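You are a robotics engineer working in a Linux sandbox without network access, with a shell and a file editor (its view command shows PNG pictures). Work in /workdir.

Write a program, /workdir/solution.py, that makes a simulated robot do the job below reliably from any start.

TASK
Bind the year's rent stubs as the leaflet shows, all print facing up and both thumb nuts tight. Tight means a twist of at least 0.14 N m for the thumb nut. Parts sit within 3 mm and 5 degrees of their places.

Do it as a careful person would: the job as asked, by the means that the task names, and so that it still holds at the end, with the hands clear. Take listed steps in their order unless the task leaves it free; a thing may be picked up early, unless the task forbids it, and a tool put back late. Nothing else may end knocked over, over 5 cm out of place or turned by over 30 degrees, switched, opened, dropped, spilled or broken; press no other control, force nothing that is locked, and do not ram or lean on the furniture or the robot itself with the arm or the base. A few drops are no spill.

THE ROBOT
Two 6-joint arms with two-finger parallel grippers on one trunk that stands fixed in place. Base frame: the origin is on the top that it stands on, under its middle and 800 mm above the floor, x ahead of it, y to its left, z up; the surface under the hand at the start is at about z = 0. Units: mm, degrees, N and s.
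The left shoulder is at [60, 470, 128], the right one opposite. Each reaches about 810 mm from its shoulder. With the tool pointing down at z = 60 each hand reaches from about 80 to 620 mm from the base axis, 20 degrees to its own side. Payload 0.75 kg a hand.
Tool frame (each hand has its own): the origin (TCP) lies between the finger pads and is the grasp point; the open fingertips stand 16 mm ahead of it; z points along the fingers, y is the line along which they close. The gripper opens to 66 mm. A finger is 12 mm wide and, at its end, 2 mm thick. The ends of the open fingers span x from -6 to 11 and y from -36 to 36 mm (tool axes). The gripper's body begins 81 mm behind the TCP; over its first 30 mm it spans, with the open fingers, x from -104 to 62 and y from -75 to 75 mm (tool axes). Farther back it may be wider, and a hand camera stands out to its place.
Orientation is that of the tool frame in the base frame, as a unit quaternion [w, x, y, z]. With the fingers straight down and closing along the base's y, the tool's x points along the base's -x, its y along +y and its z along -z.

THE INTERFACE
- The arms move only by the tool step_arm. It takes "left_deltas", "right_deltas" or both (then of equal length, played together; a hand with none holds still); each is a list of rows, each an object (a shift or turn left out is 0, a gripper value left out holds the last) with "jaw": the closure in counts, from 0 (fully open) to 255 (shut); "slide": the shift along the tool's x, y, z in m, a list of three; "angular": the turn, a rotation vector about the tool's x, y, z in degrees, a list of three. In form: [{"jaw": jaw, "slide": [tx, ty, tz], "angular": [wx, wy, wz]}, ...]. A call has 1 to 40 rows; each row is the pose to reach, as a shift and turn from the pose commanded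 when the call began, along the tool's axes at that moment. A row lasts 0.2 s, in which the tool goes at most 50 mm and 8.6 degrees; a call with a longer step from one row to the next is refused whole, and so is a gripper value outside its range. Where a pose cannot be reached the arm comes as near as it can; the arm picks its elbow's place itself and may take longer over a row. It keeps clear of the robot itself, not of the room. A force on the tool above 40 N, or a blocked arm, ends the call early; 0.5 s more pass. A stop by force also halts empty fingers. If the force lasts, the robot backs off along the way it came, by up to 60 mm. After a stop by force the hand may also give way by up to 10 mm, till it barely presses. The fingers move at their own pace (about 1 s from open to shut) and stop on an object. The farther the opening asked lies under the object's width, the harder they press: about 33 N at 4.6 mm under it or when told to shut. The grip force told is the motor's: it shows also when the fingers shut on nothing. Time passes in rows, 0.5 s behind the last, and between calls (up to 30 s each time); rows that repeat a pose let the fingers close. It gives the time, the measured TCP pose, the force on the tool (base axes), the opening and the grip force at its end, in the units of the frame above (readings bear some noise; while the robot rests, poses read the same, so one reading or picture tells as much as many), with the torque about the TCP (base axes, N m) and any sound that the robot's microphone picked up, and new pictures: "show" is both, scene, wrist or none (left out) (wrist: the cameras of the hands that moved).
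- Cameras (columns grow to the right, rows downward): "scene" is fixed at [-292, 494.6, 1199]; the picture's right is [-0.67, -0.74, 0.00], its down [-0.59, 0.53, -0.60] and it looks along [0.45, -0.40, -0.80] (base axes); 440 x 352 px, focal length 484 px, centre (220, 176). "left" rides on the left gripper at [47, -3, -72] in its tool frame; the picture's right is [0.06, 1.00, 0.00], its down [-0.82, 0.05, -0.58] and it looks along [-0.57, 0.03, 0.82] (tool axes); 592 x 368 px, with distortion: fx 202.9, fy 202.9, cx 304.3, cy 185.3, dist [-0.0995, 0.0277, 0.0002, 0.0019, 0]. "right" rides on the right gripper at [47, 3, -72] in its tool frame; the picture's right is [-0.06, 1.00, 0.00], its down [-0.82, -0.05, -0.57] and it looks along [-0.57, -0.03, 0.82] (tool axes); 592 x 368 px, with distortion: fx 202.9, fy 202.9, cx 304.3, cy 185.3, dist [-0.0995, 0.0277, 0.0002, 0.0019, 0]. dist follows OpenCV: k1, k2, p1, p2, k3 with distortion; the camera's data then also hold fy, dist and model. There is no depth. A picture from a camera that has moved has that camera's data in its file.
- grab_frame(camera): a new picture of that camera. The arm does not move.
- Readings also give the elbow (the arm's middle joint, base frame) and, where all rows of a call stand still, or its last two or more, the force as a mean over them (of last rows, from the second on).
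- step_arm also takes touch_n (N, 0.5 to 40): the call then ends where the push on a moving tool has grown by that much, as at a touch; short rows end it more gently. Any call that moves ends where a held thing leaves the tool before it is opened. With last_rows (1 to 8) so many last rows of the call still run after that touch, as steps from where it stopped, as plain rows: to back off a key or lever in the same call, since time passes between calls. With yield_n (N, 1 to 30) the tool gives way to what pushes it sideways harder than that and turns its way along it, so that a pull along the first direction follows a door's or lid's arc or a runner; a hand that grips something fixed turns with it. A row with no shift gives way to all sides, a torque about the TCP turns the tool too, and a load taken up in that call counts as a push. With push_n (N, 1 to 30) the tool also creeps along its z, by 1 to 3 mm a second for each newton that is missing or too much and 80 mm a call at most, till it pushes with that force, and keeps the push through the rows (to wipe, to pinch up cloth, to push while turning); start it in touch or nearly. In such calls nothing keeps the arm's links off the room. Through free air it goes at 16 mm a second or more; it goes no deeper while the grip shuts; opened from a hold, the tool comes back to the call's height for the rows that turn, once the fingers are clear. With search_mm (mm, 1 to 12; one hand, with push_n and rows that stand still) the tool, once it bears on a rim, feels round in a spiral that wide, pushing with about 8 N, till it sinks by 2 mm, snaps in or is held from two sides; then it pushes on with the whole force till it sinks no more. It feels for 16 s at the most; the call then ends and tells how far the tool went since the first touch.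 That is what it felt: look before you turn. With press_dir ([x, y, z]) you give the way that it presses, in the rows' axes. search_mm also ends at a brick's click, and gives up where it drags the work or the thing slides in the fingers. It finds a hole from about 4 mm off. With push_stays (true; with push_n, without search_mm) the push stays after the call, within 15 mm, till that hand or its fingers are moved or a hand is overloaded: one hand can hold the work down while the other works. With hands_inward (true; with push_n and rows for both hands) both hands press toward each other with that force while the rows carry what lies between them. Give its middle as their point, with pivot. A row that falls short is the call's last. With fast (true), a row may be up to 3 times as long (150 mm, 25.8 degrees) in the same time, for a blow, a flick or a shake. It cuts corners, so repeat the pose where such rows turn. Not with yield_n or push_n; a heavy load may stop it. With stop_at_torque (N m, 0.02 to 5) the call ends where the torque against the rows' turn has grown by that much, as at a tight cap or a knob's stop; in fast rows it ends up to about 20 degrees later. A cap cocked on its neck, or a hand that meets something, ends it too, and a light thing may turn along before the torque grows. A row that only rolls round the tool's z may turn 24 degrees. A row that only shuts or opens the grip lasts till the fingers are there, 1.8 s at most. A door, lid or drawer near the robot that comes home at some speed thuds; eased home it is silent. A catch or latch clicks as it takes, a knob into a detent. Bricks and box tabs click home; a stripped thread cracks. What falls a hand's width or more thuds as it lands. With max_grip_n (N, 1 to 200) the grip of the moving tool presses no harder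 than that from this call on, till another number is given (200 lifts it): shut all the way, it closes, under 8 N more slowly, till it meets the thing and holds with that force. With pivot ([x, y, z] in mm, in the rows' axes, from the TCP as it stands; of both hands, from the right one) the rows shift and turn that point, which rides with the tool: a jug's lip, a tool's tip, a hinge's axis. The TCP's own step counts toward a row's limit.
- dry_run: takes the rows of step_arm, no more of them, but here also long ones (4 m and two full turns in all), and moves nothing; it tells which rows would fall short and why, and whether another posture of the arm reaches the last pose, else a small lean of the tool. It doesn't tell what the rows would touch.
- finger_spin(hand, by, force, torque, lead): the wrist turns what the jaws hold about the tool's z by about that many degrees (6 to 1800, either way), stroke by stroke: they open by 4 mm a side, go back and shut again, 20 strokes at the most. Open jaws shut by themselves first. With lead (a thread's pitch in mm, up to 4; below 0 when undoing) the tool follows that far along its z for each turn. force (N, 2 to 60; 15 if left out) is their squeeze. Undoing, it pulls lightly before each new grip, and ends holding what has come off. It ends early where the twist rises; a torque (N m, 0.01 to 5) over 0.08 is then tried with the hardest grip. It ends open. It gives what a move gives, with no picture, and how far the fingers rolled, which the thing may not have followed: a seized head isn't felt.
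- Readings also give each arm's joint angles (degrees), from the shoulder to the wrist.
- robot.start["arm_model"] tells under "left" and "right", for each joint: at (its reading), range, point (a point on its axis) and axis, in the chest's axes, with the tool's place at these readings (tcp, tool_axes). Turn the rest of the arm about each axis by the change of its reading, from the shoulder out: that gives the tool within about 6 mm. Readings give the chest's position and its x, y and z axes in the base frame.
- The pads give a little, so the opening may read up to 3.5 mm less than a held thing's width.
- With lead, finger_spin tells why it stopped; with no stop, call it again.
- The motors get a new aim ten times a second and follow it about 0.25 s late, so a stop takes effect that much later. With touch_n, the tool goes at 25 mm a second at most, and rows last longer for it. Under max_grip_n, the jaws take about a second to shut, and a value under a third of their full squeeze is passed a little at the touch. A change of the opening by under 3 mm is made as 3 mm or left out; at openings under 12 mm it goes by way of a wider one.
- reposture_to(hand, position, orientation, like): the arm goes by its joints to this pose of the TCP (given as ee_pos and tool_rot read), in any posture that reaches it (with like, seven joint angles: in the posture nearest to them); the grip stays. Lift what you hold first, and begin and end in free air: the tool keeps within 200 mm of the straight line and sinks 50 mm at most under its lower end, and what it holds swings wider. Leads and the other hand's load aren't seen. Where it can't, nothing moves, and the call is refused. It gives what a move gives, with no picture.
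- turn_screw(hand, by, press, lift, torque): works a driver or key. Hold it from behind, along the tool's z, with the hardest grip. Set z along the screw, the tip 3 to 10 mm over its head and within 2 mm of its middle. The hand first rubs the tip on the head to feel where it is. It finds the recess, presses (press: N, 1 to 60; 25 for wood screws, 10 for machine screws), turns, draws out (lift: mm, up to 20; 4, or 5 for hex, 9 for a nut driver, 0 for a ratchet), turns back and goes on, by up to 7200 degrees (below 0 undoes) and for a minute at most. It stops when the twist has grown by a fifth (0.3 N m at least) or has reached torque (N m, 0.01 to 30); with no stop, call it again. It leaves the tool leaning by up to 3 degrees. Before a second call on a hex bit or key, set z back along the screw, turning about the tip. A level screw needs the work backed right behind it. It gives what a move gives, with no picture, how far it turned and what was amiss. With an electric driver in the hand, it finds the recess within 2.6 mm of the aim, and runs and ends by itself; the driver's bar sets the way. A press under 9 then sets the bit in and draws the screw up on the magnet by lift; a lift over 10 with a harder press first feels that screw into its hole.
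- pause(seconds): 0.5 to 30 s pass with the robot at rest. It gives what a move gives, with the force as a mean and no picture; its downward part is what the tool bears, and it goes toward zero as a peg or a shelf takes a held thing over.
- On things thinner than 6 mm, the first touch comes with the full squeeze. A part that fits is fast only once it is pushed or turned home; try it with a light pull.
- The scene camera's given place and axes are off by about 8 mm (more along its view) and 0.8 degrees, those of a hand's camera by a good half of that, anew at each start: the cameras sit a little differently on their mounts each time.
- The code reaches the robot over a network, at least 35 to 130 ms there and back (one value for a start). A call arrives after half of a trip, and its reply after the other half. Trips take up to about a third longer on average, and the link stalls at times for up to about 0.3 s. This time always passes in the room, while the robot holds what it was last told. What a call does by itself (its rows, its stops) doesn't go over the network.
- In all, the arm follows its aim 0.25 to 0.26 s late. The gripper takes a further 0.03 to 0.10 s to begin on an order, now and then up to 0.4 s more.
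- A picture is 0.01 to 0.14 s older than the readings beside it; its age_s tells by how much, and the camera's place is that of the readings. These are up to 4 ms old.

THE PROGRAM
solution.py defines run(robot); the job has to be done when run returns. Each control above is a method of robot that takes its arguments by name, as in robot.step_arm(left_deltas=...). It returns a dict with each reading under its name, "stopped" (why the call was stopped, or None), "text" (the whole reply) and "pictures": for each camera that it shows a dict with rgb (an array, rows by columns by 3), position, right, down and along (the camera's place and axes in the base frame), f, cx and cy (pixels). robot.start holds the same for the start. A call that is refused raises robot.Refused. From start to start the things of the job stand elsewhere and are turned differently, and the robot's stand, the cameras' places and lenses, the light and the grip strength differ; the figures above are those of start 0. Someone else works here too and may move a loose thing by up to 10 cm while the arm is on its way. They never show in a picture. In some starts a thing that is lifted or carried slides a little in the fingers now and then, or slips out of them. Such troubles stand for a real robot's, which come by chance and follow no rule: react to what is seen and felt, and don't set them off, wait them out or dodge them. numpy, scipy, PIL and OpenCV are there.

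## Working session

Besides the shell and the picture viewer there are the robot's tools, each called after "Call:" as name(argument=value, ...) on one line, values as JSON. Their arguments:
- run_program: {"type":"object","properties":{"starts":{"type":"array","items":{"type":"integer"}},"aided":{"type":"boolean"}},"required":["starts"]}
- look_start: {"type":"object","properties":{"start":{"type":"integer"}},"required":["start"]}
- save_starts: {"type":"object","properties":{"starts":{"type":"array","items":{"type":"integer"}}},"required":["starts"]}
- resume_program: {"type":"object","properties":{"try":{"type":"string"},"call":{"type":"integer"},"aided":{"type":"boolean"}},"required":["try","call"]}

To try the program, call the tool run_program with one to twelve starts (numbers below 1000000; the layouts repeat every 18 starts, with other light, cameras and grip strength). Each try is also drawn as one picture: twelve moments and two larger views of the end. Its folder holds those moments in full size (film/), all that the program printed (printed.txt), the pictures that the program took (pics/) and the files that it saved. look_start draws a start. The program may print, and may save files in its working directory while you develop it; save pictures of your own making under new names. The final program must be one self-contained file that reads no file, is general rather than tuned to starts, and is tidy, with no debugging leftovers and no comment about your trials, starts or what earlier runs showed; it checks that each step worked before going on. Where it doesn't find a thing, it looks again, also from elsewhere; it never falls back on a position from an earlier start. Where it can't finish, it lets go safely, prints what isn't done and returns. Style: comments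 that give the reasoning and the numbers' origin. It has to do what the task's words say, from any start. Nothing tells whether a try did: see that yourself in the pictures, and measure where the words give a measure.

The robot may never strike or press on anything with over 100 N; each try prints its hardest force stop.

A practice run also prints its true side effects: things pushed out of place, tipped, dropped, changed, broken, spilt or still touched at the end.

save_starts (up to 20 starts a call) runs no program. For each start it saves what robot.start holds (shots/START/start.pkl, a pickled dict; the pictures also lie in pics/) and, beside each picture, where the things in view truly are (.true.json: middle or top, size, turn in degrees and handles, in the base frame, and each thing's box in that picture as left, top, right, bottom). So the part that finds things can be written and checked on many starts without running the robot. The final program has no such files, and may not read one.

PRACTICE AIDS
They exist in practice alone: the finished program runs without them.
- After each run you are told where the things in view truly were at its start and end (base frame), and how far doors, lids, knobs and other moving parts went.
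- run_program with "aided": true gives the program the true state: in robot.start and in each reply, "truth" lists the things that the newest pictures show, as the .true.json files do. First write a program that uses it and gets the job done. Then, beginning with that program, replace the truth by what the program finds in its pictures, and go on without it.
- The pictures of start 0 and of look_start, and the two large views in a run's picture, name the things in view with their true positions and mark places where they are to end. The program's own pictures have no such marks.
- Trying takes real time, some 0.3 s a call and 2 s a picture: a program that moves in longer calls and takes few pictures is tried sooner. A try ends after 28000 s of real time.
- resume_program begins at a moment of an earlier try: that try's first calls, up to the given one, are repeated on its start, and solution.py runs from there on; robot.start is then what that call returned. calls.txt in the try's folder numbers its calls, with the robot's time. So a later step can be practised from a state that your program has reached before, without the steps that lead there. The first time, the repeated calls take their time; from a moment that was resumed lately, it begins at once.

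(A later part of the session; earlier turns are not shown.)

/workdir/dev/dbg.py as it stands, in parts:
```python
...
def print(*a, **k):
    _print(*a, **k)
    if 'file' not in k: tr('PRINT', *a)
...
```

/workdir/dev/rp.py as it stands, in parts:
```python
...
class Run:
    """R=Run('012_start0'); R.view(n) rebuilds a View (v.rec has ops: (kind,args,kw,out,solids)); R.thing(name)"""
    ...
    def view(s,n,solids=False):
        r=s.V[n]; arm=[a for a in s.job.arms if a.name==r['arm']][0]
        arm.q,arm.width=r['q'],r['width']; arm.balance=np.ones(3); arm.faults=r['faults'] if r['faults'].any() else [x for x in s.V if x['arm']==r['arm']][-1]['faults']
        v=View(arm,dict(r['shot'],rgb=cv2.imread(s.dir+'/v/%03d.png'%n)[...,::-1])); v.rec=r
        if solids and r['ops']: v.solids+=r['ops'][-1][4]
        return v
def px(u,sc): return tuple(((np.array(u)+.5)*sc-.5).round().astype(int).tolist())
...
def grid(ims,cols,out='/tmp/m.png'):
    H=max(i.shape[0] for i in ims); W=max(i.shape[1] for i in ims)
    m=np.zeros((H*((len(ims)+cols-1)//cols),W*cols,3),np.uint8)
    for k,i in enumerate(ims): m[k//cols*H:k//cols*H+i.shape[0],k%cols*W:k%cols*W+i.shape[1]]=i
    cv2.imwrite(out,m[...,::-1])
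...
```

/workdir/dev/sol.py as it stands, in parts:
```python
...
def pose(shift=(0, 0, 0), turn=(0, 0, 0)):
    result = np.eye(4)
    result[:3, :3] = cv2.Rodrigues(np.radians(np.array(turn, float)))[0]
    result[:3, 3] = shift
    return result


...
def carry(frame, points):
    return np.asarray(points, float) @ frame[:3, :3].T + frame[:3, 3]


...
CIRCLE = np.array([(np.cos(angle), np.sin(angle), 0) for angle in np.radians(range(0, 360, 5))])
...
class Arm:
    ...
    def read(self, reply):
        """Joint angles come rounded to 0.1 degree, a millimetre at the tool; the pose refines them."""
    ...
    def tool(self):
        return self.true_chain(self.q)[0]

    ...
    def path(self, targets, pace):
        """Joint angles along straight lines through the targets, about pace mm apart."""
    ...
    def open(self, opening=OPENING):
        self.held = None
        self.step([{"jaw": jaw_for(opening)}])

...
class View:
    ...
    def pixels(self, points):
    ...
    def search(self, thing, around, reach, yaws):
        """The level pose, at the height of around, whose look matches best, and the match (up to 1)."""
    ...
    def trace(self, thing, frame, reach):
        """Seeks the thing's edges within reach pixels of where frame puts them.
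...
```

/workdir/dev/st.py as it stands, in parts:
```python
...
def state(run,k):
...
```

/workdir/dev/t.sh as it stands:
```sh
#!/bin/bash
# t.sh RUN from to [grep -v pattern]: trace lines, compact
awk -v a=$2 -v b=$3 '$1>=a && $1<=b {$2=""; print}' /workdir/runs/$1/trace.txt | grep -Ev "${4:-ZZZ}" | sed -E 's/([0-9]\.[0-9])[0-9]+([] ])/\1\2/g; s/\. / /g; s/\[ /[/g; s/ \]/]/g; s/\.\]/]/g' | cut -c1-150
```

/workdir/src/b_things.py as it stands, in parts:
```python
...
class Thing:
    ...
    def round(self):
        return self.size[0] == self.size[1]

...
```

View /tmp/m.png

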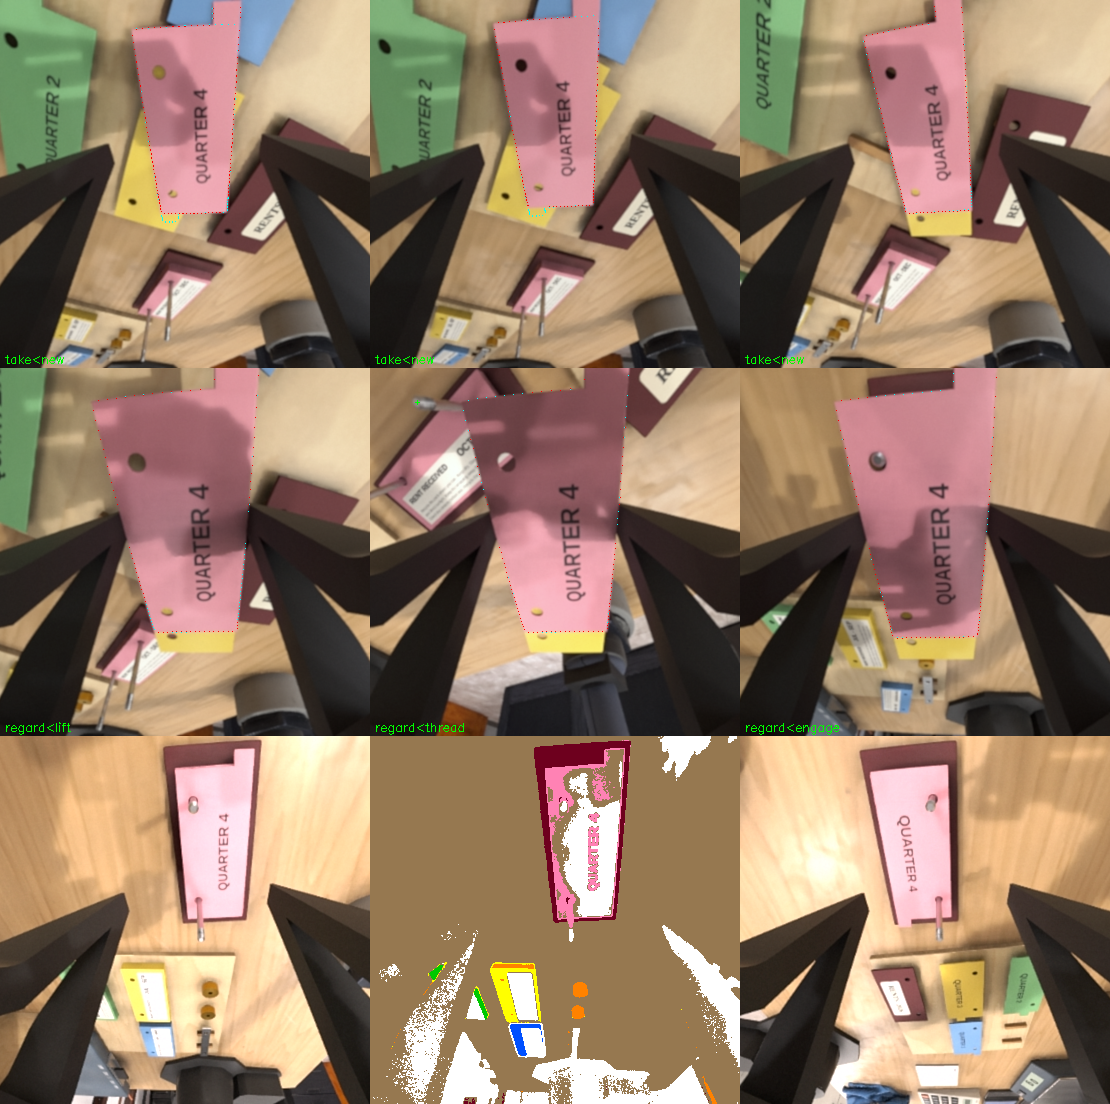

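```bash
cd /workdir && python - <<'E'
import sys,glob; sys.path.insert(0,'dev')
from rp import *
from st import *
R,job=state('037_start26',2); print([a.balance for a in job.arms])
v=R.view(37)
for nm,(x,y) in dict(pink1=(330,60),pink2=(345,175),pink3=(320,130),pink4=(292,40),wood=(200,50),wood2=(440,40),label=(215,255),yel=(195,262),maroon=(300,15),board=(290,290)).items(): print(nm,v.rgb[y-1:y+2,x-1:x+2].mean((0,1)).round(),end='; ')
print(v.light)
for run in sorted(x.split('/')[-1] for x in glob.glob('runs/03[1267]*')):
    try: R,job=state(run,2)
    except Exception as e: continue
    o=[]
    for a in job.arms:
        b=a.balance.copy(); ns=[n for n,r in enumerate(R.V) if r['arm']==a.name][:40:2]
        L=[R.view(n).light for n in ns]; o.append(f'{b[[0,2]]} light {min(L):.0f}-{np.median(L):.0f}-{max(L):.0f}')
    print(run,*o)
E
dev/t.sh 037_start33 530 632 "search|roll -|shut" | cut -c1-120 | head -120
```

```text
[array([1.08, 1.  , 0.95]), array([1.04, 1.  , 1.02])]
pink1 [255. 214. 227.]; pink2 [255. 221. 234.]; pink3 [255. 224. 237.]; pink4 [255. 198. 209.]; wood [235. 183. 128.]; wood2 [255. 228. 185.]; label [83. 99. 67.]; yel [46. 41. 36.]; maroon [128.  77.  76.]; board [255. 237. 190.]; 213.0
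031_start1 [0.97 1.05] light 114-134-163 [0.99 1.04] light 138-158-187
031_start2 [1.03 0.95] light 131-152-173 [1.06 0.92] light 147-186-214
031_start3 [0.99 1.01] light 114-136-176 [1.06 0.96] light 142-174-214
031_start5 [1.   1.01] light 115-142-178 [0.96 1.02] light 139-162-184
031_start6 [1.05 1.  ] light 152-172-200 [1.04 1.  ] light 148-180-206
031_start9 [1.04 0.97] light 144-179-205 [1.01 0.97] light 136-165-189
032_start10 [1.05 1.  ] light 150-192-231 [0.98 1.05] light 154-175-199
032_start11 [1.05 0.99] light 133-173-209 [1.02 0.95] light 153-172-222
032_start7 [0.99 1.03] light 109-135-160 [1.   1.01] light 116-132-158
032_start8 [1.04 0.94] light 133-164-194 [1.05 0.94] light 119-158-200
036_start1 [0.97 1.05] light 105-131-172 [0.99 1.04] light 144-168-179
036_start12 [1.   1.08] light 95-136-183 [1.   1.05] light 163-178-202
036_start15 [0.98 1.01] light 111-134-197 [1. 1.] light 141-151-163
036_start17 [1.01 0.97] light 118-141-186 [0.99 0.99] light 109-144-162
037_start18 [1.   1.01] light 119-148-181 [1.02 0.97] light 125-159-186
037_start22 [0.98 0.99] light 109-125-173 [0.98 0.98] light 129-156-185
037_start26 [1.08 0.95] light 127-180-202 [1.04 1.02] light 182-209-231
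037_start28 [1.07 0.95] light 115-147-177 [1.06 0.96] light 123-162-183
037_start30 [1.   1.04] light 102-140-169 [0.95 1.04] light 129-152-186
037_start33 [1.   1.01] light 127-156-197 [1.01 0.99] light 140-170-186
037_start34 [1.   1.03] light 106-126-162 [0.99 1.04] light 135-166-208
037_start35 [1.05 0.98] light 118-142-181 [1.06 0.96] light 137-176-200
530  roll 104 -> 103.2 twist 0.3 push -1.2 w 19.5 [216.9 -55.0 82.9]
531  STROKE True [-0.0 0.0 0.0 0.0 0.1 0.1] fric 0.109
532  move r [220 -300 180] err [0.7 0.3 0.7 0.0 -0.2 -0.3] F [2.6, 4.6, 1.3] w 40.5
533  move l [265 121 119] err [-0.2 -0.1 -0.2 -0.1 -0.0 0.0] F [0.0, -0.6, -3.9] w 0.0
534  move l [220 300 180] err [0.6 -0.7 1.4 -0.1 -0.2 -0.0] F [3.7, -3.6, 2.1] w 0.0
534  == tighten ['left thumb nut', 0]
534  == hold_down ['right']
535  move r [219 -12 115] err [-1.6 -1.0 -2.3 -0.1 0.3 -0.1] F [-0.9, -3.9, 1.3] w 66.0
536  v135 fit label z 59.4 d [-0.4 -1.2 0 0 0.0 -0.4] share 1.00
536  v135 fit clamp bar z 63.4 d [0 -0.2 0 -0 -0 0.0] share 0.67
537  move r [287 -133 119] err [0.4 -0.1 -2.2 -0.3 0.2 0.1] F [-0.5, -0.1, 1.7] w 0.0
538  move r [236 -90 26] err [0.4 0.1 -0.0 -0.0 -0.0 0.1] F [1.1, 0.6, 2.2] w 0.0
539  move r [234 -88 16] err [0.3 1.5 5.7 0.3 0.1 0.2] F [0.3, -4.2, 12.2] w 0.0
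540  move l [214 -15 115] err [-2.7 1.9 -5.8 0.9 0.3 -0.2] F [-2.8, 11.5, -1.7] w 66.0
541  v136 fit label z 59.4 d [3.5 0.5 -0 0 -0 -0.2] share 1.00
541  v136 fit clamp bar z 63.4 d [0.0 -0.4 -0 -0 -0 0.0] share 0.64
542  move l [211 27 109] err [0.0 -1.2 -0.0 0.1 0.0 0.1] F [3.0, -9.9, -0.1] w 40.2
544  v137 fit left thumb nut z 81.6 d [0.0 -1 -0 -0 0 0] share 1.00
545  move l [210 27 89] err [1.1 -0.6 1.8 0 -0.0 0.3] F [4.0, -8.9, 0.0] w 40.2
546  move l [210 27 89] err [0.6 -0.7 1.3 -0.1 0.0 -0.0] F [2.8, -9.8, -1.2] w 40.2
549  roll 55 -> -54.3 twist 0.1 push 0.1 w 19.5 [211.9 28.2 89.3]
550  roll 165 -> -164.1 twist 0.0 push -1.4 w 19.5 [212.1 26.9 89.1]
551  STROKE False [0 0 -0.0 -0.0] fric 0.094
553  v138 fit left thumb nut z 80.8 d [-0.9 0.9 0 0 0 -0] share 1.00
554  move l [211 28 88] err [-0.0 0.5 -0.9 -0.0 -0.1 0.2] F [0.7, -0.5, 2.9] w 40.5
557  roll 55 -> -54.3 twist 0.0 push -4.9 w 19.5 [210.8 28.1 86.2]
558  roll 165 -> -164.6 twist 0.1 push -0.5 w 19.5 [211.2 29.0 85.7]
559  STROKE False [0 -0.0 -0.0 -0.0 -0.0 0.0] fric 0.093
561  v139 fit left thumb nut z 80.1 d [-0.4 -0.5 -0 0 0 0] share 1.00
562  move l [211 29 87] err [0.1 0.0 -0.2 0.0 -0.0 0.3] F [-0.8, -1.3, 2.9] w 40.5
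565  roll 5 -> -4.5 twist 0.0 push -3.2 w 20.7 [211.3 28.2 85.4]
566  roll 90 -> -89.1 twist 0.1 push -3.4 w 20.7 [211.1 28.6 85.4]
567  roll 165 -> -164.2 twist 0.0 push -2.3 w 20.7 [211.1 29.0 85.3]
568  STROKE False [-0.0 0.0 -0.0 -0.0 0.0 -0.0] fric 0.089
570  v140 fit left thumb nut z 79.4 d [-0.1 -0.1 0 0 0 -0] share 1.00
571  move l [211 29 86] err [0.1 -0.5 -0.3 -0.0 -0.2 -0.1] F [-0.1, -1.7, 3.3] w 40.5
574  roll 18 -> -17.6 twist 0.0 push -2.2 w 21.0 [211.5 28.9 84.2]
575  roll 128 -> -127.7 twist 0.0 push -3.7 w 20.7 [211.6 28.7 84.2]
576  roll 165 -> -164.4 twist 0.0 push -2.6 w 20.7 [211.6 28.7 84.1]
577  STROKE False [0.0 -0.0 -0 0 -0.0 -0.0] fric 0.089
579  v141 fit left thumb nut z 78.6 d [-0.5 0.1 -0 0 0 0] share 1.00
580  move l [211 29 86] err [0.5 -0.2 0.5 -0.0 -0.1 0.1] F [0.7, -1.3, 2.3] w 39.9
583  roll 55 -> -54.2 twist 0.1 push -1.6 w 19.5 [211.4 28.8 84.5]
584  roll 157 -> -156.1 twist 0.0 push -3.5 w 19.5 [211.4 28.7 84.2]
585  STROKE False [0 -0.0 -0.0 -0.0 0.0 -0.0] fric 0.089
587  v142 fit left thumb nut z 77.9 d [-0.6 0.3 -0 0 0 0] share 1.00
588  move l [211 29 85] err [0.5 0.4 0.0 -0.1 -0.0 0.3] F [0.5, -1.6, 2.0] w 40.5
591  roll 39 -> -38.1 twist 0.0 push -5.2 w 19.5 [210.9 28.8 84.5]
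592  roll 149 -> -148.3 twist 0.1 push -1.4 w 19.5 [210.9 29.3 84.4]
593  STROKE False [-0.0 0.0 -0.0 0 -0.0 0.0] fric 0.089
595  v143 fit left thumb nut z 77.2 d [-0.1 -0.0 -0 0 0 0] share 1.00
596  move l [211 29 84] err [0.1 -0.2 -0.8 -0.1 -0.0 0.2] F [0.6, -1.6, 2.8] w 40.5
601  move l [220 300 180] err [1.2 -0.9 2.5 -0.3 -0.2 -0.0] F [3.2, -5.0, 1.3] w 39.6
602  move r [287 -133 119] err [1.1 -0.4 -1.2 -0.2 0.0 -0.1] F [-0.1, 0.8, -4.8] w 0.0
603  move r [220 -300 180] err [0.0 0.9 1.4 0.5 -0.0 -0.2] F [4.7, 3.6, 1.8] w 0.0
603  == hold_down ['right']
604  move r [214 -13 115] err [-2.3 -2.8 -4.0 -0.7 0.0 -0.0] F [-3.0, -8.6, -1.2] w 66.0
605  v144 fit label z 59.4 d [0 0 0 0 0 0] share 0.00
605  v144 fit clamp bar z 63.4 d [0 0 0 0 0 0] share 0.00
605  == find ['right', 'cover']
606  move r [179 -14 220] err [-0.6 0.6 -0.3 -0.0 0.1 0.1] F [-2.0, -10.5, -3.9] w 66.0
608  move r [176 70 115] err [-0.1 0.5 2.6 0.3 -0.0 -0.1] F [3.4, 13.3, 2.7] w 66.0
609  v146 fit label z 59.4 d [-1.4 -1.1 0 0 0 -0.4] share 0.96
609  v146 fit clamp bar z 63.4 d [0 -0 0 -0 0 0] share 0.00
610  move r [322 71 119] err [-34.4 -87.1 -24.8 -0.9 -4 4.1] F [-4.2, -6.1, 0.8] w 0.0
611  move r [257 57 26] err [-10.2 -30.7 1.1 0.5 -2.3 1.1] F [-4.6, -6.6, 1.0] w 0.0
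612  move r [257 57 26] err [-10.3 -33.1 0.7 0.1 -1.8 1] F [-5.8, -10.8, 0.8] w 0.0
613  move r [257 57 26] err [-11.9 -33.1 -5.0 -0.3 -1.8 0.9] F [-4.9, -7.9, 0.3] w 0.0
614  move r [257 57 26] err [-12.3 -33.8 -7.3 -0.6 -1.5 0.7] F [-2.6, -2.9, -1.0] w 0.0
615  move r [257 57 26] err [-12.4 -34.6 -10.0 -0.6 -1.4 1.1] F [2.6, 5.5, -0.9] w 0.0
616  move r [254 57 16] err [-9.8 -30.9 0.3 1.0 -2.2 -0.4] F [8.2, 11.2, 10.5] w 0.0
617  move r [322 71 119] err [-38.5 -92.3 -38.2 -1.7 -3.9 3.9] F [9.9, 16.5, 0.3] w 0.0
618  move r [184 86 115] err [-2.6 1.5 0.9 -0.0 0.1 -0.1] F [1.8, 5.7, 1.0] w 66.0
619  v147 fit label z 59.4 d [-2.8 -0.1 0 0 0 0.1] share 0.96
619  v147 fit clamp bar z 63.4 d [-0 0.1 -0 0 -0 -0] share 0.13
620  move r [321 71 119] err [-35.9 -82.3 -44.7 0.2 -4.7 0.7] F [9.3, 15.9, 0.9] w 0.0
621  move r [257 57 26] err [-9.5 -30.5 -1.6 0.3 -1.7 0.9] F [-3.5, -6.4, 1.4] w 0.0
622  move r [257 57 26] err [-9.6 -31.4 -1.9 0.2 -1.9 0.7] F [-4.4, -10.5, 0.5] w 0.0
623  move r [257 57 26] err [-11.7 -32.8 -3.9 0.0 -1.6 1.0] F [-6.3, -11.6, 1.5] w 0.0
624  move r [257 57 26] err [-13.3 -35.4 -8.5 -0.8 -1.2 0.9] F [-0.3, 0.1, -0.1] w 0.0
625  move r [257 57 26] err [-13.6 -34.8 -10.7 -0.3 -1.1 1.0] F [7.9, 15.4, 0.5] w 0.0
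626  move r [253 56 16] err [-6.8 -26.9 0.3 1.0 -1.6 -0.2] F [-3.0, -12.5, 8.4] w 0.0
627  move r [321 71 119] err [-35.9 -89.0 -37.3 -2.7 -3.5 3.7] F [-2.3, -0.5, -3.0] w 0.0
628  move r [183 86 115] err [-3.2 -1.2 -7.8 -1.7 0.5 0.2] F [5.2, 25.9, 8.8] w 66.0
629  v148 fit label z 59.4 d [-2.8 -0.1 -0 0 -0 -0.1] share 0.94
629  v148 fit clamp bar z 63.4 d [-0 0.2 -0 0 0 -0] share 0.17
630  TEXT step_arm right hand out of reach, approached as far as the arm can: row 2 (row 2: joint 3 at its end (1 is at 
630  move r [321 70 119] err [-140.1 4.8 -5.2 30.5 -17.8 84.0] F [5.3, 23.6, 6.8] w 0.0 STOPPED
631  TEXT step_arm stopped in row 15 (right hand): the force on the tool passed its limit at 40 N (the readings are from
631  move r [256 57 26] err [-36.0 -2.7 49.5 19.1 -9.4 30.6] F [2.4, 6.6, 7.0] w 0.0 STOPPED
632  TEXT step_arm right hand out of reach, approached as far as the arm can: row 1 (row 1: joint 2, 3 at its end (1 is 
632  move r [256 57 26] err [-36.1 -2.9 49.5 18.9 -9.4 30.6] F [-2.9, -5.5, 1.0] w 0.0 STOPPED
```

```bash
cd /workdir && python - <<'E'
import sys,glob; sys.path.insert(0,'dev')
from rp import *
R=Run('037_start33')
for c in [538,539,540,549,558,567,576,584,592,594,596,597,598,599,600,601]:
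    n,kw,r=R.L[c]
    print(c,r['time_s'],len(kw.get('left_deltas',[])),'L',r['left_ee_pos'],r['left_joint angles'][6],r['left_width'],r['left_ft_torque'][2],r['left_force'],'R',r['right_ee_pos'],r['right_force'])
print(open(R.dir+'/trace.txt').read().split(' 597 ')[1][:600])
grid([R.view(n).rgb for n in (136,142,143,144)],2)
E
python dev/tw.py 037; cat dev/tw.py
```

```text
538 844.9 0 L [222.1, 298.8, 181.0] -38.9 0.0 0.08 [3.8, -3.7, 1.1] R [232.9, -91.4, 22.8] [1.1, 0.6, 2.2]
539 847.1 0 L [222.1, 298.8, 181.0] -38.9 0.0 0.05 [3.5, -3.9, 1.0] R [230.0, -87.7, 17.7] [0.3, -4.2, 12.2]
540 850.3 13 L [210.4, -16.2, 107.6] -9.0 66.0 -0.11 [-2.8, 11.5, -1.7] R [230.0, -87.3, 17.7] [1.2, -4.0, 12.2]
549 860.8 6 L [211.5, 25.1, 88.0] -54.3 19.5 0.1 [0.1, 0.3, 0.1] R [230.1, -86.9, 17.3] [1.3, -2.9, 11.1]
558 875.2 6 L [210.8, 25.9, 84.4] -164.6 19.5 0.14 [1.2, -3.4, -0.5] R [230.3, -86.0, 17.5] [0.8, -0.3, 10.9]
567 888.8 5 L [210.7, 25.9, 84.0] -164.2 20.7 0.07 [0.9, 1.1, -2.3] R [230.3, -85.6, 17.5] [0.2, -0.4, 8.3]
576 902.1 3 L [211.1, 25.5, 82.8] -164.4 20.7 0.08 [0.5, -3.0, -2.6] R [230.3, -85.5, 17.5] [-0.4, -0.9, 9.9]
584 914.9 6 L [210.9, 25.5, 82.9] -156.1 19.5 0.05 [1.3, -0.8, -3.5] R [230.0, -85.3, 17.7] [0.7, -0.3, 10.4]
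592 927.1 6 L [210.4, 26.1, 83.1] -148.3 19.5 0.1 [0.7, -1.7, -1.4] R [230.0, -85.2, 17.7] [0.8, -1.6, 9.6]
594 931.6 15 L [210.0, 26.7, 89.8] 164.2 40.5 -0.09 [1.3, -3.9, -1.9] R [230.0, -85.2, 17.7] [0.1, -0.4, 9.4]
596 932.5 1 L [210.4, 25.8, 82.0] 164.5 40.5 0.1 [0.6, -1.6, 2.8] R [230.0, -85.2, 17.7] [0.3, 0.0, 9.6]
597 933.9 2 L [210.2, 28.3, 78.4] 164.3 19.5 0.11 [-2.7, 6.6, -0.3] R [229.9, -85.1, 17.7] [0.3, 0.1, 9.1]
598 935.7 6 L [211.4, 28.4, 78.2] 60.8 19.5 0.17 [-0.8, 1.1, -1.7] R [226.6, -86.3, 12.1] [0.2, 0.7, 3.0]
599 937.3 4 L [196.2, 21.1, 80.3] 5.5 24.6 1.05 [-5.7, -7.5, 1.1] R [226.5, -86.3, 12.1] [-0.1, 1.0, 2.6]
600 938.3 1 L [201.5, 22.8, 80.1] 3.8 40.2 0.14 [-1.4, -3.6, 0.6] R [226.6, -86.3, 12.1] [0.1, 0.3, 2.8]
601 941.7 14 L [223.1, 298.6, 181.8] -39.1 39.6 0.07 [3.2, -5.0, 1.3] R [226.6, -86.3, 12.1] [0.8, 1.0, 3.0]
 933.9    shut 19.5 27.3
 598  935.7    roll -60 -> 60.8 twist 0.18 push -1.7 w 19.5 [211.88  31.59  79.53] 
 601  941.7    move l [220. 300. 180.] err [ 1.23 -0.94  2.55 -0.37 -0.27 -0.03] F [3.2, -5.0, 1.3] w 39.6 
 602  944.1    move r [ 287. -133.  119.] err [ 1.1  -0.42 -1.2  -0.2   0.04 -0.12] F [-0.1, 0.8, -4.8] w 0.0 
 603  948.1    move r [ 220. -300.  180.] err [ 0.05  0.92  1.47  0.5  -0.09 -0.29] F [4.7, 3.6, 1.8] w 0.0 
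 603  948.1 == hold_down ['right']
 604  951.1    move r [214. -13. 115.] err [-2.34 -2.89 -4.06 -0.73  0.03 -0.05] F [-3.0, -8.6, -1.2] w 66.0 
 605  951.1 v144 s
import glob,re,sys,numpy as np,cv2
fs=sorted(glob.glob('/workdir/runs/%s*/trace.txt'%sys.argv[1])); cur=[]
for f in fs:
    seqs=[];ang=0;last=None
    for l in open(f):
        if '== tighten' in l:
            k=0 if 'right' in l else 1
            if len(seqs)<=k: seqs.append([])
            again=bool(seqs[k]); ang=seqs[k][-1][0] if again else 0
        m=re.search(r'roll (\S+) -> (\S+) twist (\S+) push (\S+) w (\S+)',l)
        if m:
            a,q,t,p,w=map(float,m.groups())
            if w<30: ang+=abs(q-last); seqs[k].append((ang,t,again))
            last=q
    for k,s in enumerate(seqs):
        s=np.array(s)
        if len(s)>12: s[:,1]-=s[:12,1].mean(); cur.append((f.split('/')[3][4:]+'RL'[k],s))
W,H=300,170; im=np.full((H*((len(cur)+3)//4),W*4,3),255,np.uint8)
for i,(n,s) in enumerate(cur):
    o=np.array([i%4*W,i//4*H]); P=lambda a,t:tuple((o+((a-1600)*.28+5,H-25-t*350)).astype(int).tolist())
    for t in (0,.14): cv2.line(im,P(1600,t),P(2600,t),(190,190,190))
    for a in range(1600,2601,200): cv2.line(im,P(a,-.02),P(a,.35),(225,225,225))
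    for a,t,g in s:
        if a>1600: cv2.circle(im,P(a,t),2,(0,0,255) if g else (0,0,0),-1)
    cv2.putText(im,n+' %d'%s[-1,0],P(1610,.33),0,.45,(0,0,0))
cv2.imwrite('/tmp/m.png',im)
```

View /tmp/m.png

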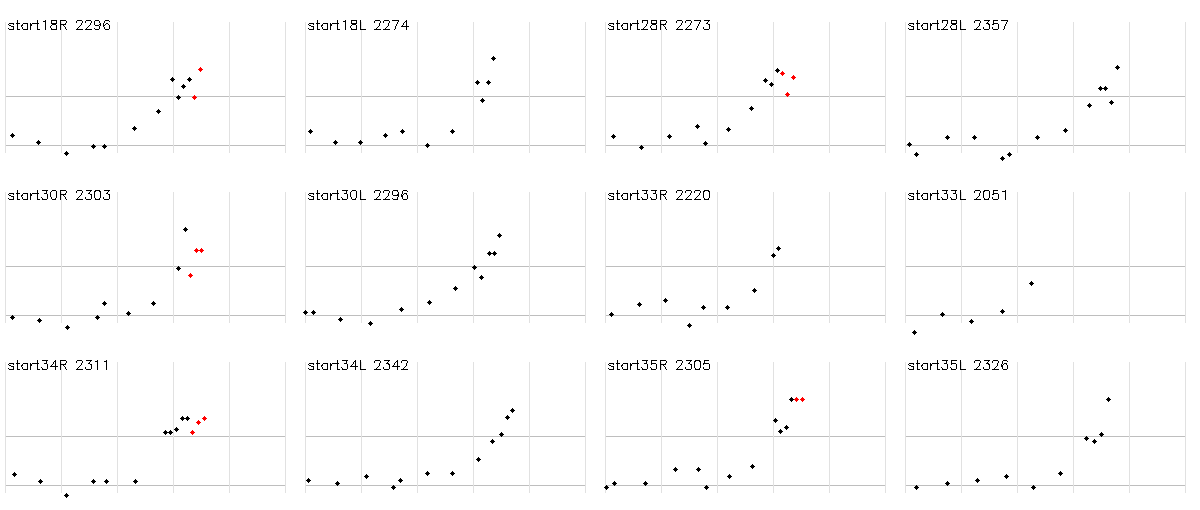

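```bash
cd /workdir && python - <<'E'
import sys,glob; sys.path.insert(0,'dev')
from rp import *
ims=[]
for run in sorted(x.split('/')[-1] for x in glob.glob('runs/03[17]*')):
    R=Run(run); ns=[n for n,r in enumerate(R.V) if r['by'].startswith('locate<approach')]
    o=[]
    for n in ns:
        r=R.V[n]; h='left' if r['arm']=='right' else 'right'; c0=r['call']-2; c=c0+1
        while h+'_deltas' not in R.L[c][1]: c+=1
        a,b=R.L[c0][2],R.L[c-1][2]
        d=r['back'][:3,:3].T@(np.array(b[h+'_ee_pos'])-a[h+'_ee_pos'])
        o.append(f"{h[0]} F {a[h+'_force'][2]:.0f}>{b[h+'_force'][2]:.0f} d{d.round(1)}")
        if len(o)<=2 and run in ('037_start33','037_start34','031_start9'):
            v=R.view(n); e=1 if h=='right' else -1; u=v.pixels(carry(r['back'],(0,0,0)))
    print(run,' | '.join(o))
E
```

```text
031_start1 l F 15>11 d[ 4.6 -1.7 -0.1] | r F 12>9 d[-3.5 -3.4 -0.1] | l F 15>12 d[ 2.4 -0.  -0. ]
031_start2 l F 12>9 d[ 3.7 -0.9 -0. ] | r F 9>7 d[-2.3 -3.6 -0. ] | l F 10>10 d[2.7 0.6 0.1]
031_start3 l F 13>10 d[ 3.  -1.  -0.1] | r F 8>7 d[-3.4 -2.9  0. ] | l F 12>12 d[ 0.7 -0.1 -0. ] | l F 13>11 d[1.4 0.4 0. ]
031_start5 l F 22>17 d[ 2.3 -1.  -0.2] | r F 12>12 d[-3.9 -5.2 -0.2] | r F 11>9 d[-1.4  0.5 -0. ] | l F 25>19 d[ 1.9 -0.5  0. ]
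031_start6 
031_start9 l F 7>7 d[ 2.3 -1.2  0. ] | r F 10>8 d[-2.2 -1.7  0. ] | l F 10>8 d[2.  0.4 0.1]
037_start18 l F 12>9 d[ 4.3 -0.9 -0.2] | r F 15>12 d[-3.6 -1.7 -0.3] | l F 12>11 d[ 1.2  0.2 -0. ]
037_start22 
037_start26 
037_start28 l F 10>8 d[ 1.1 -0.9 -0.1] | r F 11>8 d[-3.7 -0.6 -0.2] | l F 8>8 d[0.8 0.  0.1]
037_start30 l F 13>11 d[ 2.9 -0.9 -0. ] | r F 10>9 d[-3.  -1.3  0.1] | l F 14>11 d[ 1.4 -0.   0.2]
037_start33 l F 13>11 d[ 2.9 -2.1  0.2] | r F 12>3 d[-1.7 -3.3 -5.6]
037_start34 l F 11>9 d[ 2.  -1.2  0.1] | r F 11>10 d[-3.5 -1.1 -0.1] | l F 13>11 d[ 1.4 -0.2 -0.1]
037_start35 l F 13>12 d[ 3.4 -0.5 -0.1] | r F 13>10 d[-3.8 -1.6 -0.3] | l F 17>14 d[ 1.7  0.5 -0. ]
```

```bash
cd /workdir && grep -h TEXT runs/037_start28/trace.txt runs/037_start35/trace.txt | cut -c1-140; dev/t.sh 037_start28 186 240 "move|search" | grep -v CHOICE| cut -c1-110; dev/t.sh 037_start18 340 536 "move|search|shut|fit left|fit right|CHOICE|== " | cut -c1-110; python - <<'E'
import sys,glob,re; sys.path.insert(0,'dev')
from rp import *
from st import *
for run in sorted(x.split('/')[-1] for x in glob.glob('runs/03[12567]*')):
    try: R,job=state(run,1)
    except Exception as e: continue
    t=open(R.dir+'/trace.txt').read(); o=[]
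    for p in job.parts[:9]:
        m=re.search(r'SPOT v\d+ '+p.name+r' (\w+) \[(.*?)\]',t)
        if m and p.pose is not None:
            d=norm(np.array(m.group(2).split(),float)[:2]-p.pose[:2,3])
            if d>8 or m.group(1)=='False': o.append((p.name,m.group(1),round(d)))
    if o: print(run,o)
E
```

```text
 186  314.9 TEXT step_arm stopped in row 14 (left hand): the held thing left the tool; the commanded pose is now the measured one
 197  336.5 TEXT step_arm left hand out of reach, approached as far as the arm can: row 1 (row 1: the arm would meet the robot's body; short
 203  343.7 TEXT step_arm left hand out of reach, approached as far as the arm can: row 2 (row 2: the arm would meet the robot's body; short
 209  350.7 TEXT step_arm left hand out of reach, approached as far as the arm can: row 2 (row 2: the arm would meet the robot's body; short
 216  367.4 TEXT step_arm left hand out of reach, approached as far as the arm can: row 6 (row 6: the arm would meet the robot's body; short
 223  384.2 TEXT step_arm left hand out of reach, approached as far as the arm can: row 5 (row 5: the arm would meet the robot's body; short
 150  258.5 TEXT step_arm stopped in row 1 (right hand): the held thing left the tool; the commanded pose is now the measured one
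 187  319.3 TEXT step_arm right hand out of reach, approached as far as the arm can: row 5 (row 5: the arm would meet the robot's body; shor
186  TEXT step_arm stopped in row 14 (left hand): the held thing left the tool; the commanded pose is now the 
187  == find ['left', 'green stub block']
191  == take ['left', 'green stub block']
193  SPOT v56 green stub block True [157.6 33.5 26.2] yaw -131 tilt [-3 33] share 0.82
195  SPOT v57 green stub block True [157.3 33.3 27.6] yaw -131 tilt [-4 32] share 0.96
195  == shift ['left', 'green stub block']
197  TEXT step_arm left hand out of reach, approached as far as the arm can: row 1 (row 1: the arm would meet 
201  SPOT v58 green stub block True [157.2 33.4 27.5] yaw -131 tilt [-3 32] share 0.96
201  == shift ['left', 'green stub block']
203  TEXT step_arm left hand out of reach, approached as far as the arm can: row 2 (row 2: the arm would meet 
207  SPOT v59 green stub block True [157.7 33.3 28.1] yaw -131 tilt [-4 32] share 0.96
209  TEXT step_arm left hand out of reach, approached as far as the arm can: row 2 (row 2: the arm would meet 
213  SPOT v60 green stub block True [157.3 32.9 27.6] yaw -131 tilt [-4 32] share 0.95
213  == shift ['left', 'green stub block']
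216  TEXT step_arm left hand out of reach, approached as far as the arm can: row 6 (row 6: the arm would meet 
220  SPOT v61 green stub block True [157.5 33.3 27.9] yaw -131 tilt [-4 32] share 0.96
220  == push_along ['left', 'green stub block']
223  TEXT step_arm left hand out of reach, approached as far as the arm can: row 5 (row 5: the arm would meet 
224  SPOT v62 green stub block True [149.7 31.2 14.0] yaw -131 tilt [-1 4] share 0.94
228  SPOT v63 green stub block True [149.2 31.4 15] yaw -130 tilt [-3 4] share 0.94
235  shut 51.5 19.2
237  v64 fit green stub block z 42.6 d [-0.3 0.6 0.1 -0.3 0.1 0.1] share 1.00
237  == thread ['left', 'green stub block', <itertools.cycle object at 0x7fcbb6958480>]
239  v65 fit green stub block z 105.1 d [0.0 -0.0 0.0 0.5 0.1 0.0] share 1.00
239  v65 posts [-2.7 0.7 -0.1] [0.6 0.7]
344  SPOT v97 right thumb nut True [228.5 158.1 22] yaw -90 tilt [-0 -0] share 1.00
352  v99 fit label z 59.4 d [3.1 -0.5 0 -0 -0 0.1] share 1.00
352  v99 fit clamp bar z 63.4 d [0.4 0.2 0 0 0 -0.1] share 0.50
359  SUNK right thumb nut -4.8
362  v101 fit label z 59.4 d [3.5 -0.2 0 -0 0 0.1] share 1.00
362  v101 fit clamp bar z 63.4 d [0.4 0.2 0 0 0 -0.0] share 0.48
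369  SUNK right thumb nut 0.9
371  SUNK right thumb nut 3.8
374  v104 fit label z 59.4 d [2.6 0.0 0 -0 -0 0.3] share 0.97
374  v104 fit clamp bar z 63.4 d [0.5 0.2 0 0 -0.0 -0.2] share 0.98
377  SUNK right thumb nut 2.7
379  SUNK right thumb nut 4.4
383  v107 fit label z 59.4 d [2.2 -0.2 0 0 -0.0 0.1] share 1.00
383  v107 fit clamp bar z 63.4 d [0.5 0.2 0 0 -0 -0.3] share 1.00
385  v108 fit label z 59.4 d [0.3 -0.6 0 0 0.0 0.2] share 1.00
385  v108 fit clamp bar z 63.4 d [0.0 0.3 -0 0 -0 -0.1] share 0.93
385  INPLACE right thumb nut 0
393  REST v111 0 [225.2 226.2 18.9 0] from [224 226 17] 0.78
395  SPOT v113 right thumb nut True [225.3 226.1 22] yaw -90 tilt [0 0] share 1.00
403  v115 fit label z 59.4 d [1.8 0.2 0 -0 -0 0.0] share 1.00
403  v115 fit clamp bar z 63.4 d [0.4 0.1 0 0 -0 -0.1] share 0.96
407  SUNK right thumb nut 3.3
409  SUNK right thumb nut 6.7
413  INPLACE right thumb nut 1
431  REST v125 90 [191.4 -98.0 13.0 -60] from [192 -102 17] 0.49
448  REST v127 90 [296.6 -260.8 17.1 90] from [297.0 -262.7 15.5] 0.65
460  REST v129 0 [297.1 -260.6 17.2 0] from [297.0 -262.7 15.5] 0.80
462  SPOT v131 left thumb nut True [297.4 -261.1 22] yaw -90 tilt [0 0] share 1.00
470  v133 fit label z 59.4 d [0.7 0.1 0 -0 -0 0.1] share 1.00
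470  v133 fit clamp bar z 63.4 d [0 0.2 0 0 0 -0.1] share 0.67
473  SUNK left thumb nut -1.6
476  v135 fit label z 59.4 d [0.2 -0.0 0 -0 -0 0.0] share 1.00
476  v135 fit clamp bar z 63.4 d [-0 0.2 0 0 0 -0.0] share 0.55
481  SUNK left thumb nut -1.8
484  v137 fit label z 59.4 d [0.0 -0.3 0 -0 -0 0.1] share 1.00
484  v137 fit clamp bar z 63.4 d [0 0.2 0 0 0 -0.1] share 0.68
489  SUNK left thumb nut -2.7
499  REST v140 0 [298.4 -258.7 17.9 0] from [297.4 -259.1 17] 0.79
501  SPOT v142 left thumb nut True [298.0 -259.0 22] yaw -90 tilt [0 -0] share 1.00
508  TEXT step_arm heard: thud | stopped in row 8 (right hand): the held thing left the tool; the commanded po
517  REST v145 0 [274.6 -195.2 17.9 0] from [274.6 -195.1 17] 0.83
519  SPOT v147 left thumb nut True [274.8 -195.1 22] yaw -90 tilt [-0 -0] share 1.00
527  v149 fit label z 59.4 d [0.4 -0.1 0 -0 -0 0.1] share 1.00
527  v149 fit clamp bar z 63.4 d [0.4 0.2 0 0 -0 -0.1] share 0.45
532  SUNK left thumb nut 4.0
536  INPLACE left thumb nut 1
032_start11 [('cover', 'True', 26)]
032_start8 [('cover', 'True', 16)]
036_start1 [('yellow stub block', 'True', 42)]
037_start28 [('green stub block', 'True', 58)]
```

```bash
cd /workdir && dev/t.sh 037_start18 350 381 "search|shut|CHOICE|== |label|clamp" | cut -c1-120;  dev/t.sh 037_start33 334 457 "search|shut|CHOICE|== |move|fit (left|right)" | cut -c1-120; cat > /tmp/ne.py <<'E'
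import sys,glob,re; sys.path.insert(0,'dev')
from rp import *
ims=[]
for run in sys.argv[1:]:
    R=Run(run); t=open(R.dir+'/trace.txt').read()
    for n,r in enumerate(R.V):
        if r['held'] and 'nut' in r['held'] and 'engage' in r['by'] and 'thread' in R.V[n-1]['by']:
            s=re.search(r' %d +\S+ SUNK .* (\S+)'%r['call'],t).group(1)
            v=R.view(n); nut=R.job.nuts['left' in r['held']]; u=v.pixels((v.tool@r['grip'])[:3,3]); sc=2
            im=cv2.resize(cv2.getRectSubPix(v.rgb,(90,110),(float(u[0]),float(u[1]-18))),None,fx=sc,fy=sc,interpolation=cv2.INTER_CUBIC)
            o=u-(44.5,54.5+18)
            for z in (57.4,69): cv2.drawMarker(im,px(v.pixels(carry(r['back'],(*nut.seat,z)))-o,sc),(0,255,255),0,5)
            cv2.putText(im,f'{run[9:]} v{n} {r["held"][0]} {s}',(2,12),0,.4,(0,255,0)); 
            w=R.view(n-1); u=w.pixels(carry(r['back'],(*nut.seat,69))); sc=4
            im2=cv2.resize(cv2.getRectSubPix(w.rgb,(45,55),tuple(map(float,u))),None,fx=sc,fy=sc,interpolation=cv2.INTER_CUBIC)
            for z in (57.4,69):
                for p in w.pixels(carry(r['back'],CIRCLE[::8]*2.5+(*nut.seat,z))): cv2.circle(im2,px(p-u+(22,27),sc),0,(0,255,255))
            ims+=[im2,im]
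grid(ims[:32],8)
E
python /tmp/ne.py 037_start18 037_start33
```

```text
350  v98 fit right thumb nut z 51.6 d [0 0 0 -0 0 0] share 0.00
350  v98 fit right thumb nut z 51.6 d [-5.4 -0.8 -0 0.4 0.1 0] share 0.57
351  move l [220 -7 115] err [-2.6 3.7 -4.4 0.8 0.3 -0.0] F [-3.6, 12.0, -1.7] w 21.1
352  v99 fit right thumb nut z 105.5 d [0.0 -0.2 -0 0.4 0.2 0] share 0.57
353  move l [219 -52 99] err [-0.1 -1.2 2.8 -0.6 -0.3 -0.1] F [2.1, -6.1, 6.3] w 21.1
354  move l [219 -52 98] err [-0.1 -1.1 3.7 -0.5 -0.0 -0.0] F [-3.9, 13.0, -0.7] w 21.1
355  move l [219 -52 98] err [-0.1 -2.4 2.5 -0.9 -0.1 -0.1] F [2.6, -12.1, 8.0] w 21.1
356  move l [219 -52 98] err [-0.2 -2.1 2.5 -0.3 0 -0.1] F [-4.2, 10.7, 0.3] w 21.1
357  move l [219 -52 98] err [-0.3 -2.0 2.5 -0.3 0.0 -0.1] F [-0.4, -2.8, 0.8] w 21.1
358  move l [219 -52 90] err [-0.3 -3.0 9.0 -1.4 -0.3 -0.0] F [3.5, -13.8, 6.7] w 21.1
359  v100 fit right thumb nut z 93.9 d [0.0 -0.4 0 0.0 -0.0 0] share 0.36
359  v100 fit right thumb nut z 93.8 d [-2.8 0.4 -0 0.2 0.1 -0] share 0.50
359  SUNK right thumb nut -4.8
360  move l [219 -55 102] err [-0.6 1.9 -2.5 0.4 0.1 -0.0] F [-3.9, 14.7, -2.6] w 21.1
361  move l [219 -7 115] err [3.1 2.7 -13.7 1.2 0.4 0.3] F [3.4, -9.9, 0.4] w 21.1
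362  v101 fit right thumb nut z 96.4 d [-0.1 0.1 -0 0.1 0.0 0] share 0.55
363  move l [218 -55 99] err [-0.4 3.1 -0.0 0.5 0.0 -0.0] F [-1.4, 5.2, 2.0] w 21.1
364  move l [218 -55 98] err [-0.4 2.8 0.7 0.5 0.0 0.0] F [-4.6, 16.3, -1.0] w 21.1
365  move l [218 -55 98] err [-0.2 2.1 0.3 0.4 0.0 0.0] F [-5.0, 16.1, 0.4] w 21.1
366  move l [218 -55 98] err [-0.3 1.5 -0.2 0.3 0.1 0.0] F [-4.1, 17.1, -0.1] w 21.1
367  move l [218 -55 98] err [-0.3 1.2 -0.4 0.3 0.1 0.0] F [-3.8, 14.4, -0.5] w 21.1
368  move l [218 -55 90] err [-0.1 -1.8 3.1 -0.5 -0.1 -0.0] F [0.5, -3.7, 7.5] w 21.1
369  v102 fit right thumb nut z 88.1 d [0.8 -0.8 0 0 -0.0 0] share 0.22
369  v102 fit right thumb nut z 88.1 d [-3.2 -0.9 -0 0.0 0.0 0] share 0.24
369  SUNK right thumb nut 0.9
370  move l [218 -55 86] err [-0.1 -3.3 4.4 -1.0 -0.2 -0.0] F [0.2, -4.4, 8.5] w 21.1
371  v103 fit right thumb nut z 85.2 d [-1.0 0.3 0 0.1 0.0 0] share 0.37
371  v103 fit right thumb nut z 85.2 d [-1.0 1.2 0 0.0 0.0 0] share 0.42
371  SUNK right thumb nut 3.8
372  move l [217 -56 102] err [0.1 -0.3 -2.0 0.1 -0.1 0.0] F [-3.2, 13.2, -2.9] w 21.1
373  move l [219 -7 115] err [2.1 0.1 -10.7 0.9 0.1 0.2] F [2.8, -8.6, 0.6] w 21.1
374  v104 fit right thumb nut z 99.4 d [-0.0 1.4 -0 -0.0 -0.0 -0] share 0.57
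375  move l [216 -56 99] err [0.6 0.1 -0.1 -0.2 -0.1 -0.1] F [-1.3, 5.2, 1.4] w 21.1
376  move l [216 -56 90] err [0.4 -1.3 1.3 -0.5 -0.1 0.0] F [0.8, -4.1, 2.4] w 21.1
377  v105 fit right thumb nut z 86.3 d [-0.0 0.3 -0 -0.1 0 -0] share 0.46
377  SUNK right thumb nut 2.7
378  move l [216 -56 86] err [1.2 -2.5 3.7 -0.9 -0.2 0.0] F [3.5, -10.5, 10.2] w 21.1
379  v106 fit right thumb nut z 84.6 d [0.4 -0.7 -0 -0.0 0.0 -0] share 0.44
379  v106 fit right thumb nut z 84.6 d [0.3 0.6 -0 -0.1 0.0 0] share 0.32
379  SUNK right thumb nut 4.4
381  move l [217 -58 120] err [-0.3 -0.2 -1.0 0.0 0.0 0.0] F [-3.6, 11.8, -3.6] w 30.0
338  v92 fit label z 59.4 d [5.4 0.5 0 -0 0 -0.1] share 1.00
338  v92 fit clamp bar z 63.4 d [-0.1 -0.6 -0 -0 0 0.4] share 0.72
343  SUNK right thumb nut 0.4
346  v94 fit label z 59.4 d [3.5 0.0 0 -0 0 -0.4] share 1.00
346  v94 fit clamp bar z 63.4 d [-0.1 -0.6 -0 -0 0 0.4] share 0.77
350  SUNK right thumb nut 0.3
353  v96 fit label z 59.4 d [1.7 0.1 0 -0 -0 -0.4] share 1.00
353  v96 fit clamp bar z 63.4 d [-0.1 -0.5 -0 -0 0 0.3] share 0.83
358  SUNK right thumb nut 0.6
368  REST v99 0 [180.5 145.5 17.2 0] from [178.9 145.8 17] 0.84
370  SPOT v101 right thumb nut True [180.1 145.6 22] yaw -90 tilt [0 0] share 1.00
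378  v103 fit label z 59.4 d [4.9 -0.0 -0 0 -0 -0.3] share 1.00
378  v103 fit clamp bar z 63.4 d [-0.0 -0.5 -0 -0 -0 0.5] share 0.88
382  SUNK right thumb nut 5.7
386  INPLACE right thumb nut 1
393  REST v107 0 [171.4 200.6 16.8 0] from [170 200 17] 0.85
395  SPOT v109 left thumb nut True [171.3 200.6 22] yaw -90 tilt [-0 -0] share 1.00
403  v111 fit label z 59.4 d [4.7 -0.0 0 -0 -0 -0.4] share 1.00
403  v111 fit clamp bar z 63.4 d [-0.1 -0.5 -0 -0 -0 0.5] share 0.87
408  SUNK left thumb nut -1.5
411  v113 fit label z 59.4 d [6.0 -0.2 -0 0 -0 -0.4] share 1.00
411  v113 fit clamp bar z 63.4 d [-0.1 -0.5 -0 -0 -0 0.5] share 0.84
416  SUNK left thumb nut -1.2
419  v115 fit label z 59.4 d [6.1 -0.2 0 -0 0 -0.6] share 1.00
419  v115 fit clamp bar z 63.4 d [0.0 -0.4 -0 -0 -0 0.5] share 0.68
423  SUNK left thumb nut -1.3
425  TEXT step_arm stopped in row 12 (left hand): the held thing left the tool; the commanded pose is now the measured o
434  REST v118 0 [170.8 198.1 17.3 0] from [170.0 198.5 17] 0.83
436  SPOT v120 left thumb nut True [171.0 198.2 22] yaw -90 tilt [0 -0] share 1.00
444  v122 fit label z 59.4 d [4.3 -0.3 0 -0 0 -0.5] share 1.00
444  v122 fit clamp bar z 63.4 d [0.0 -0.5 -0 -0 -0 0.5] share 0.82
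451  SUNK left thumb nut 2.7
453  SUNK left thumb nut 7.0
457  INPLACE left thumb nut 1
```

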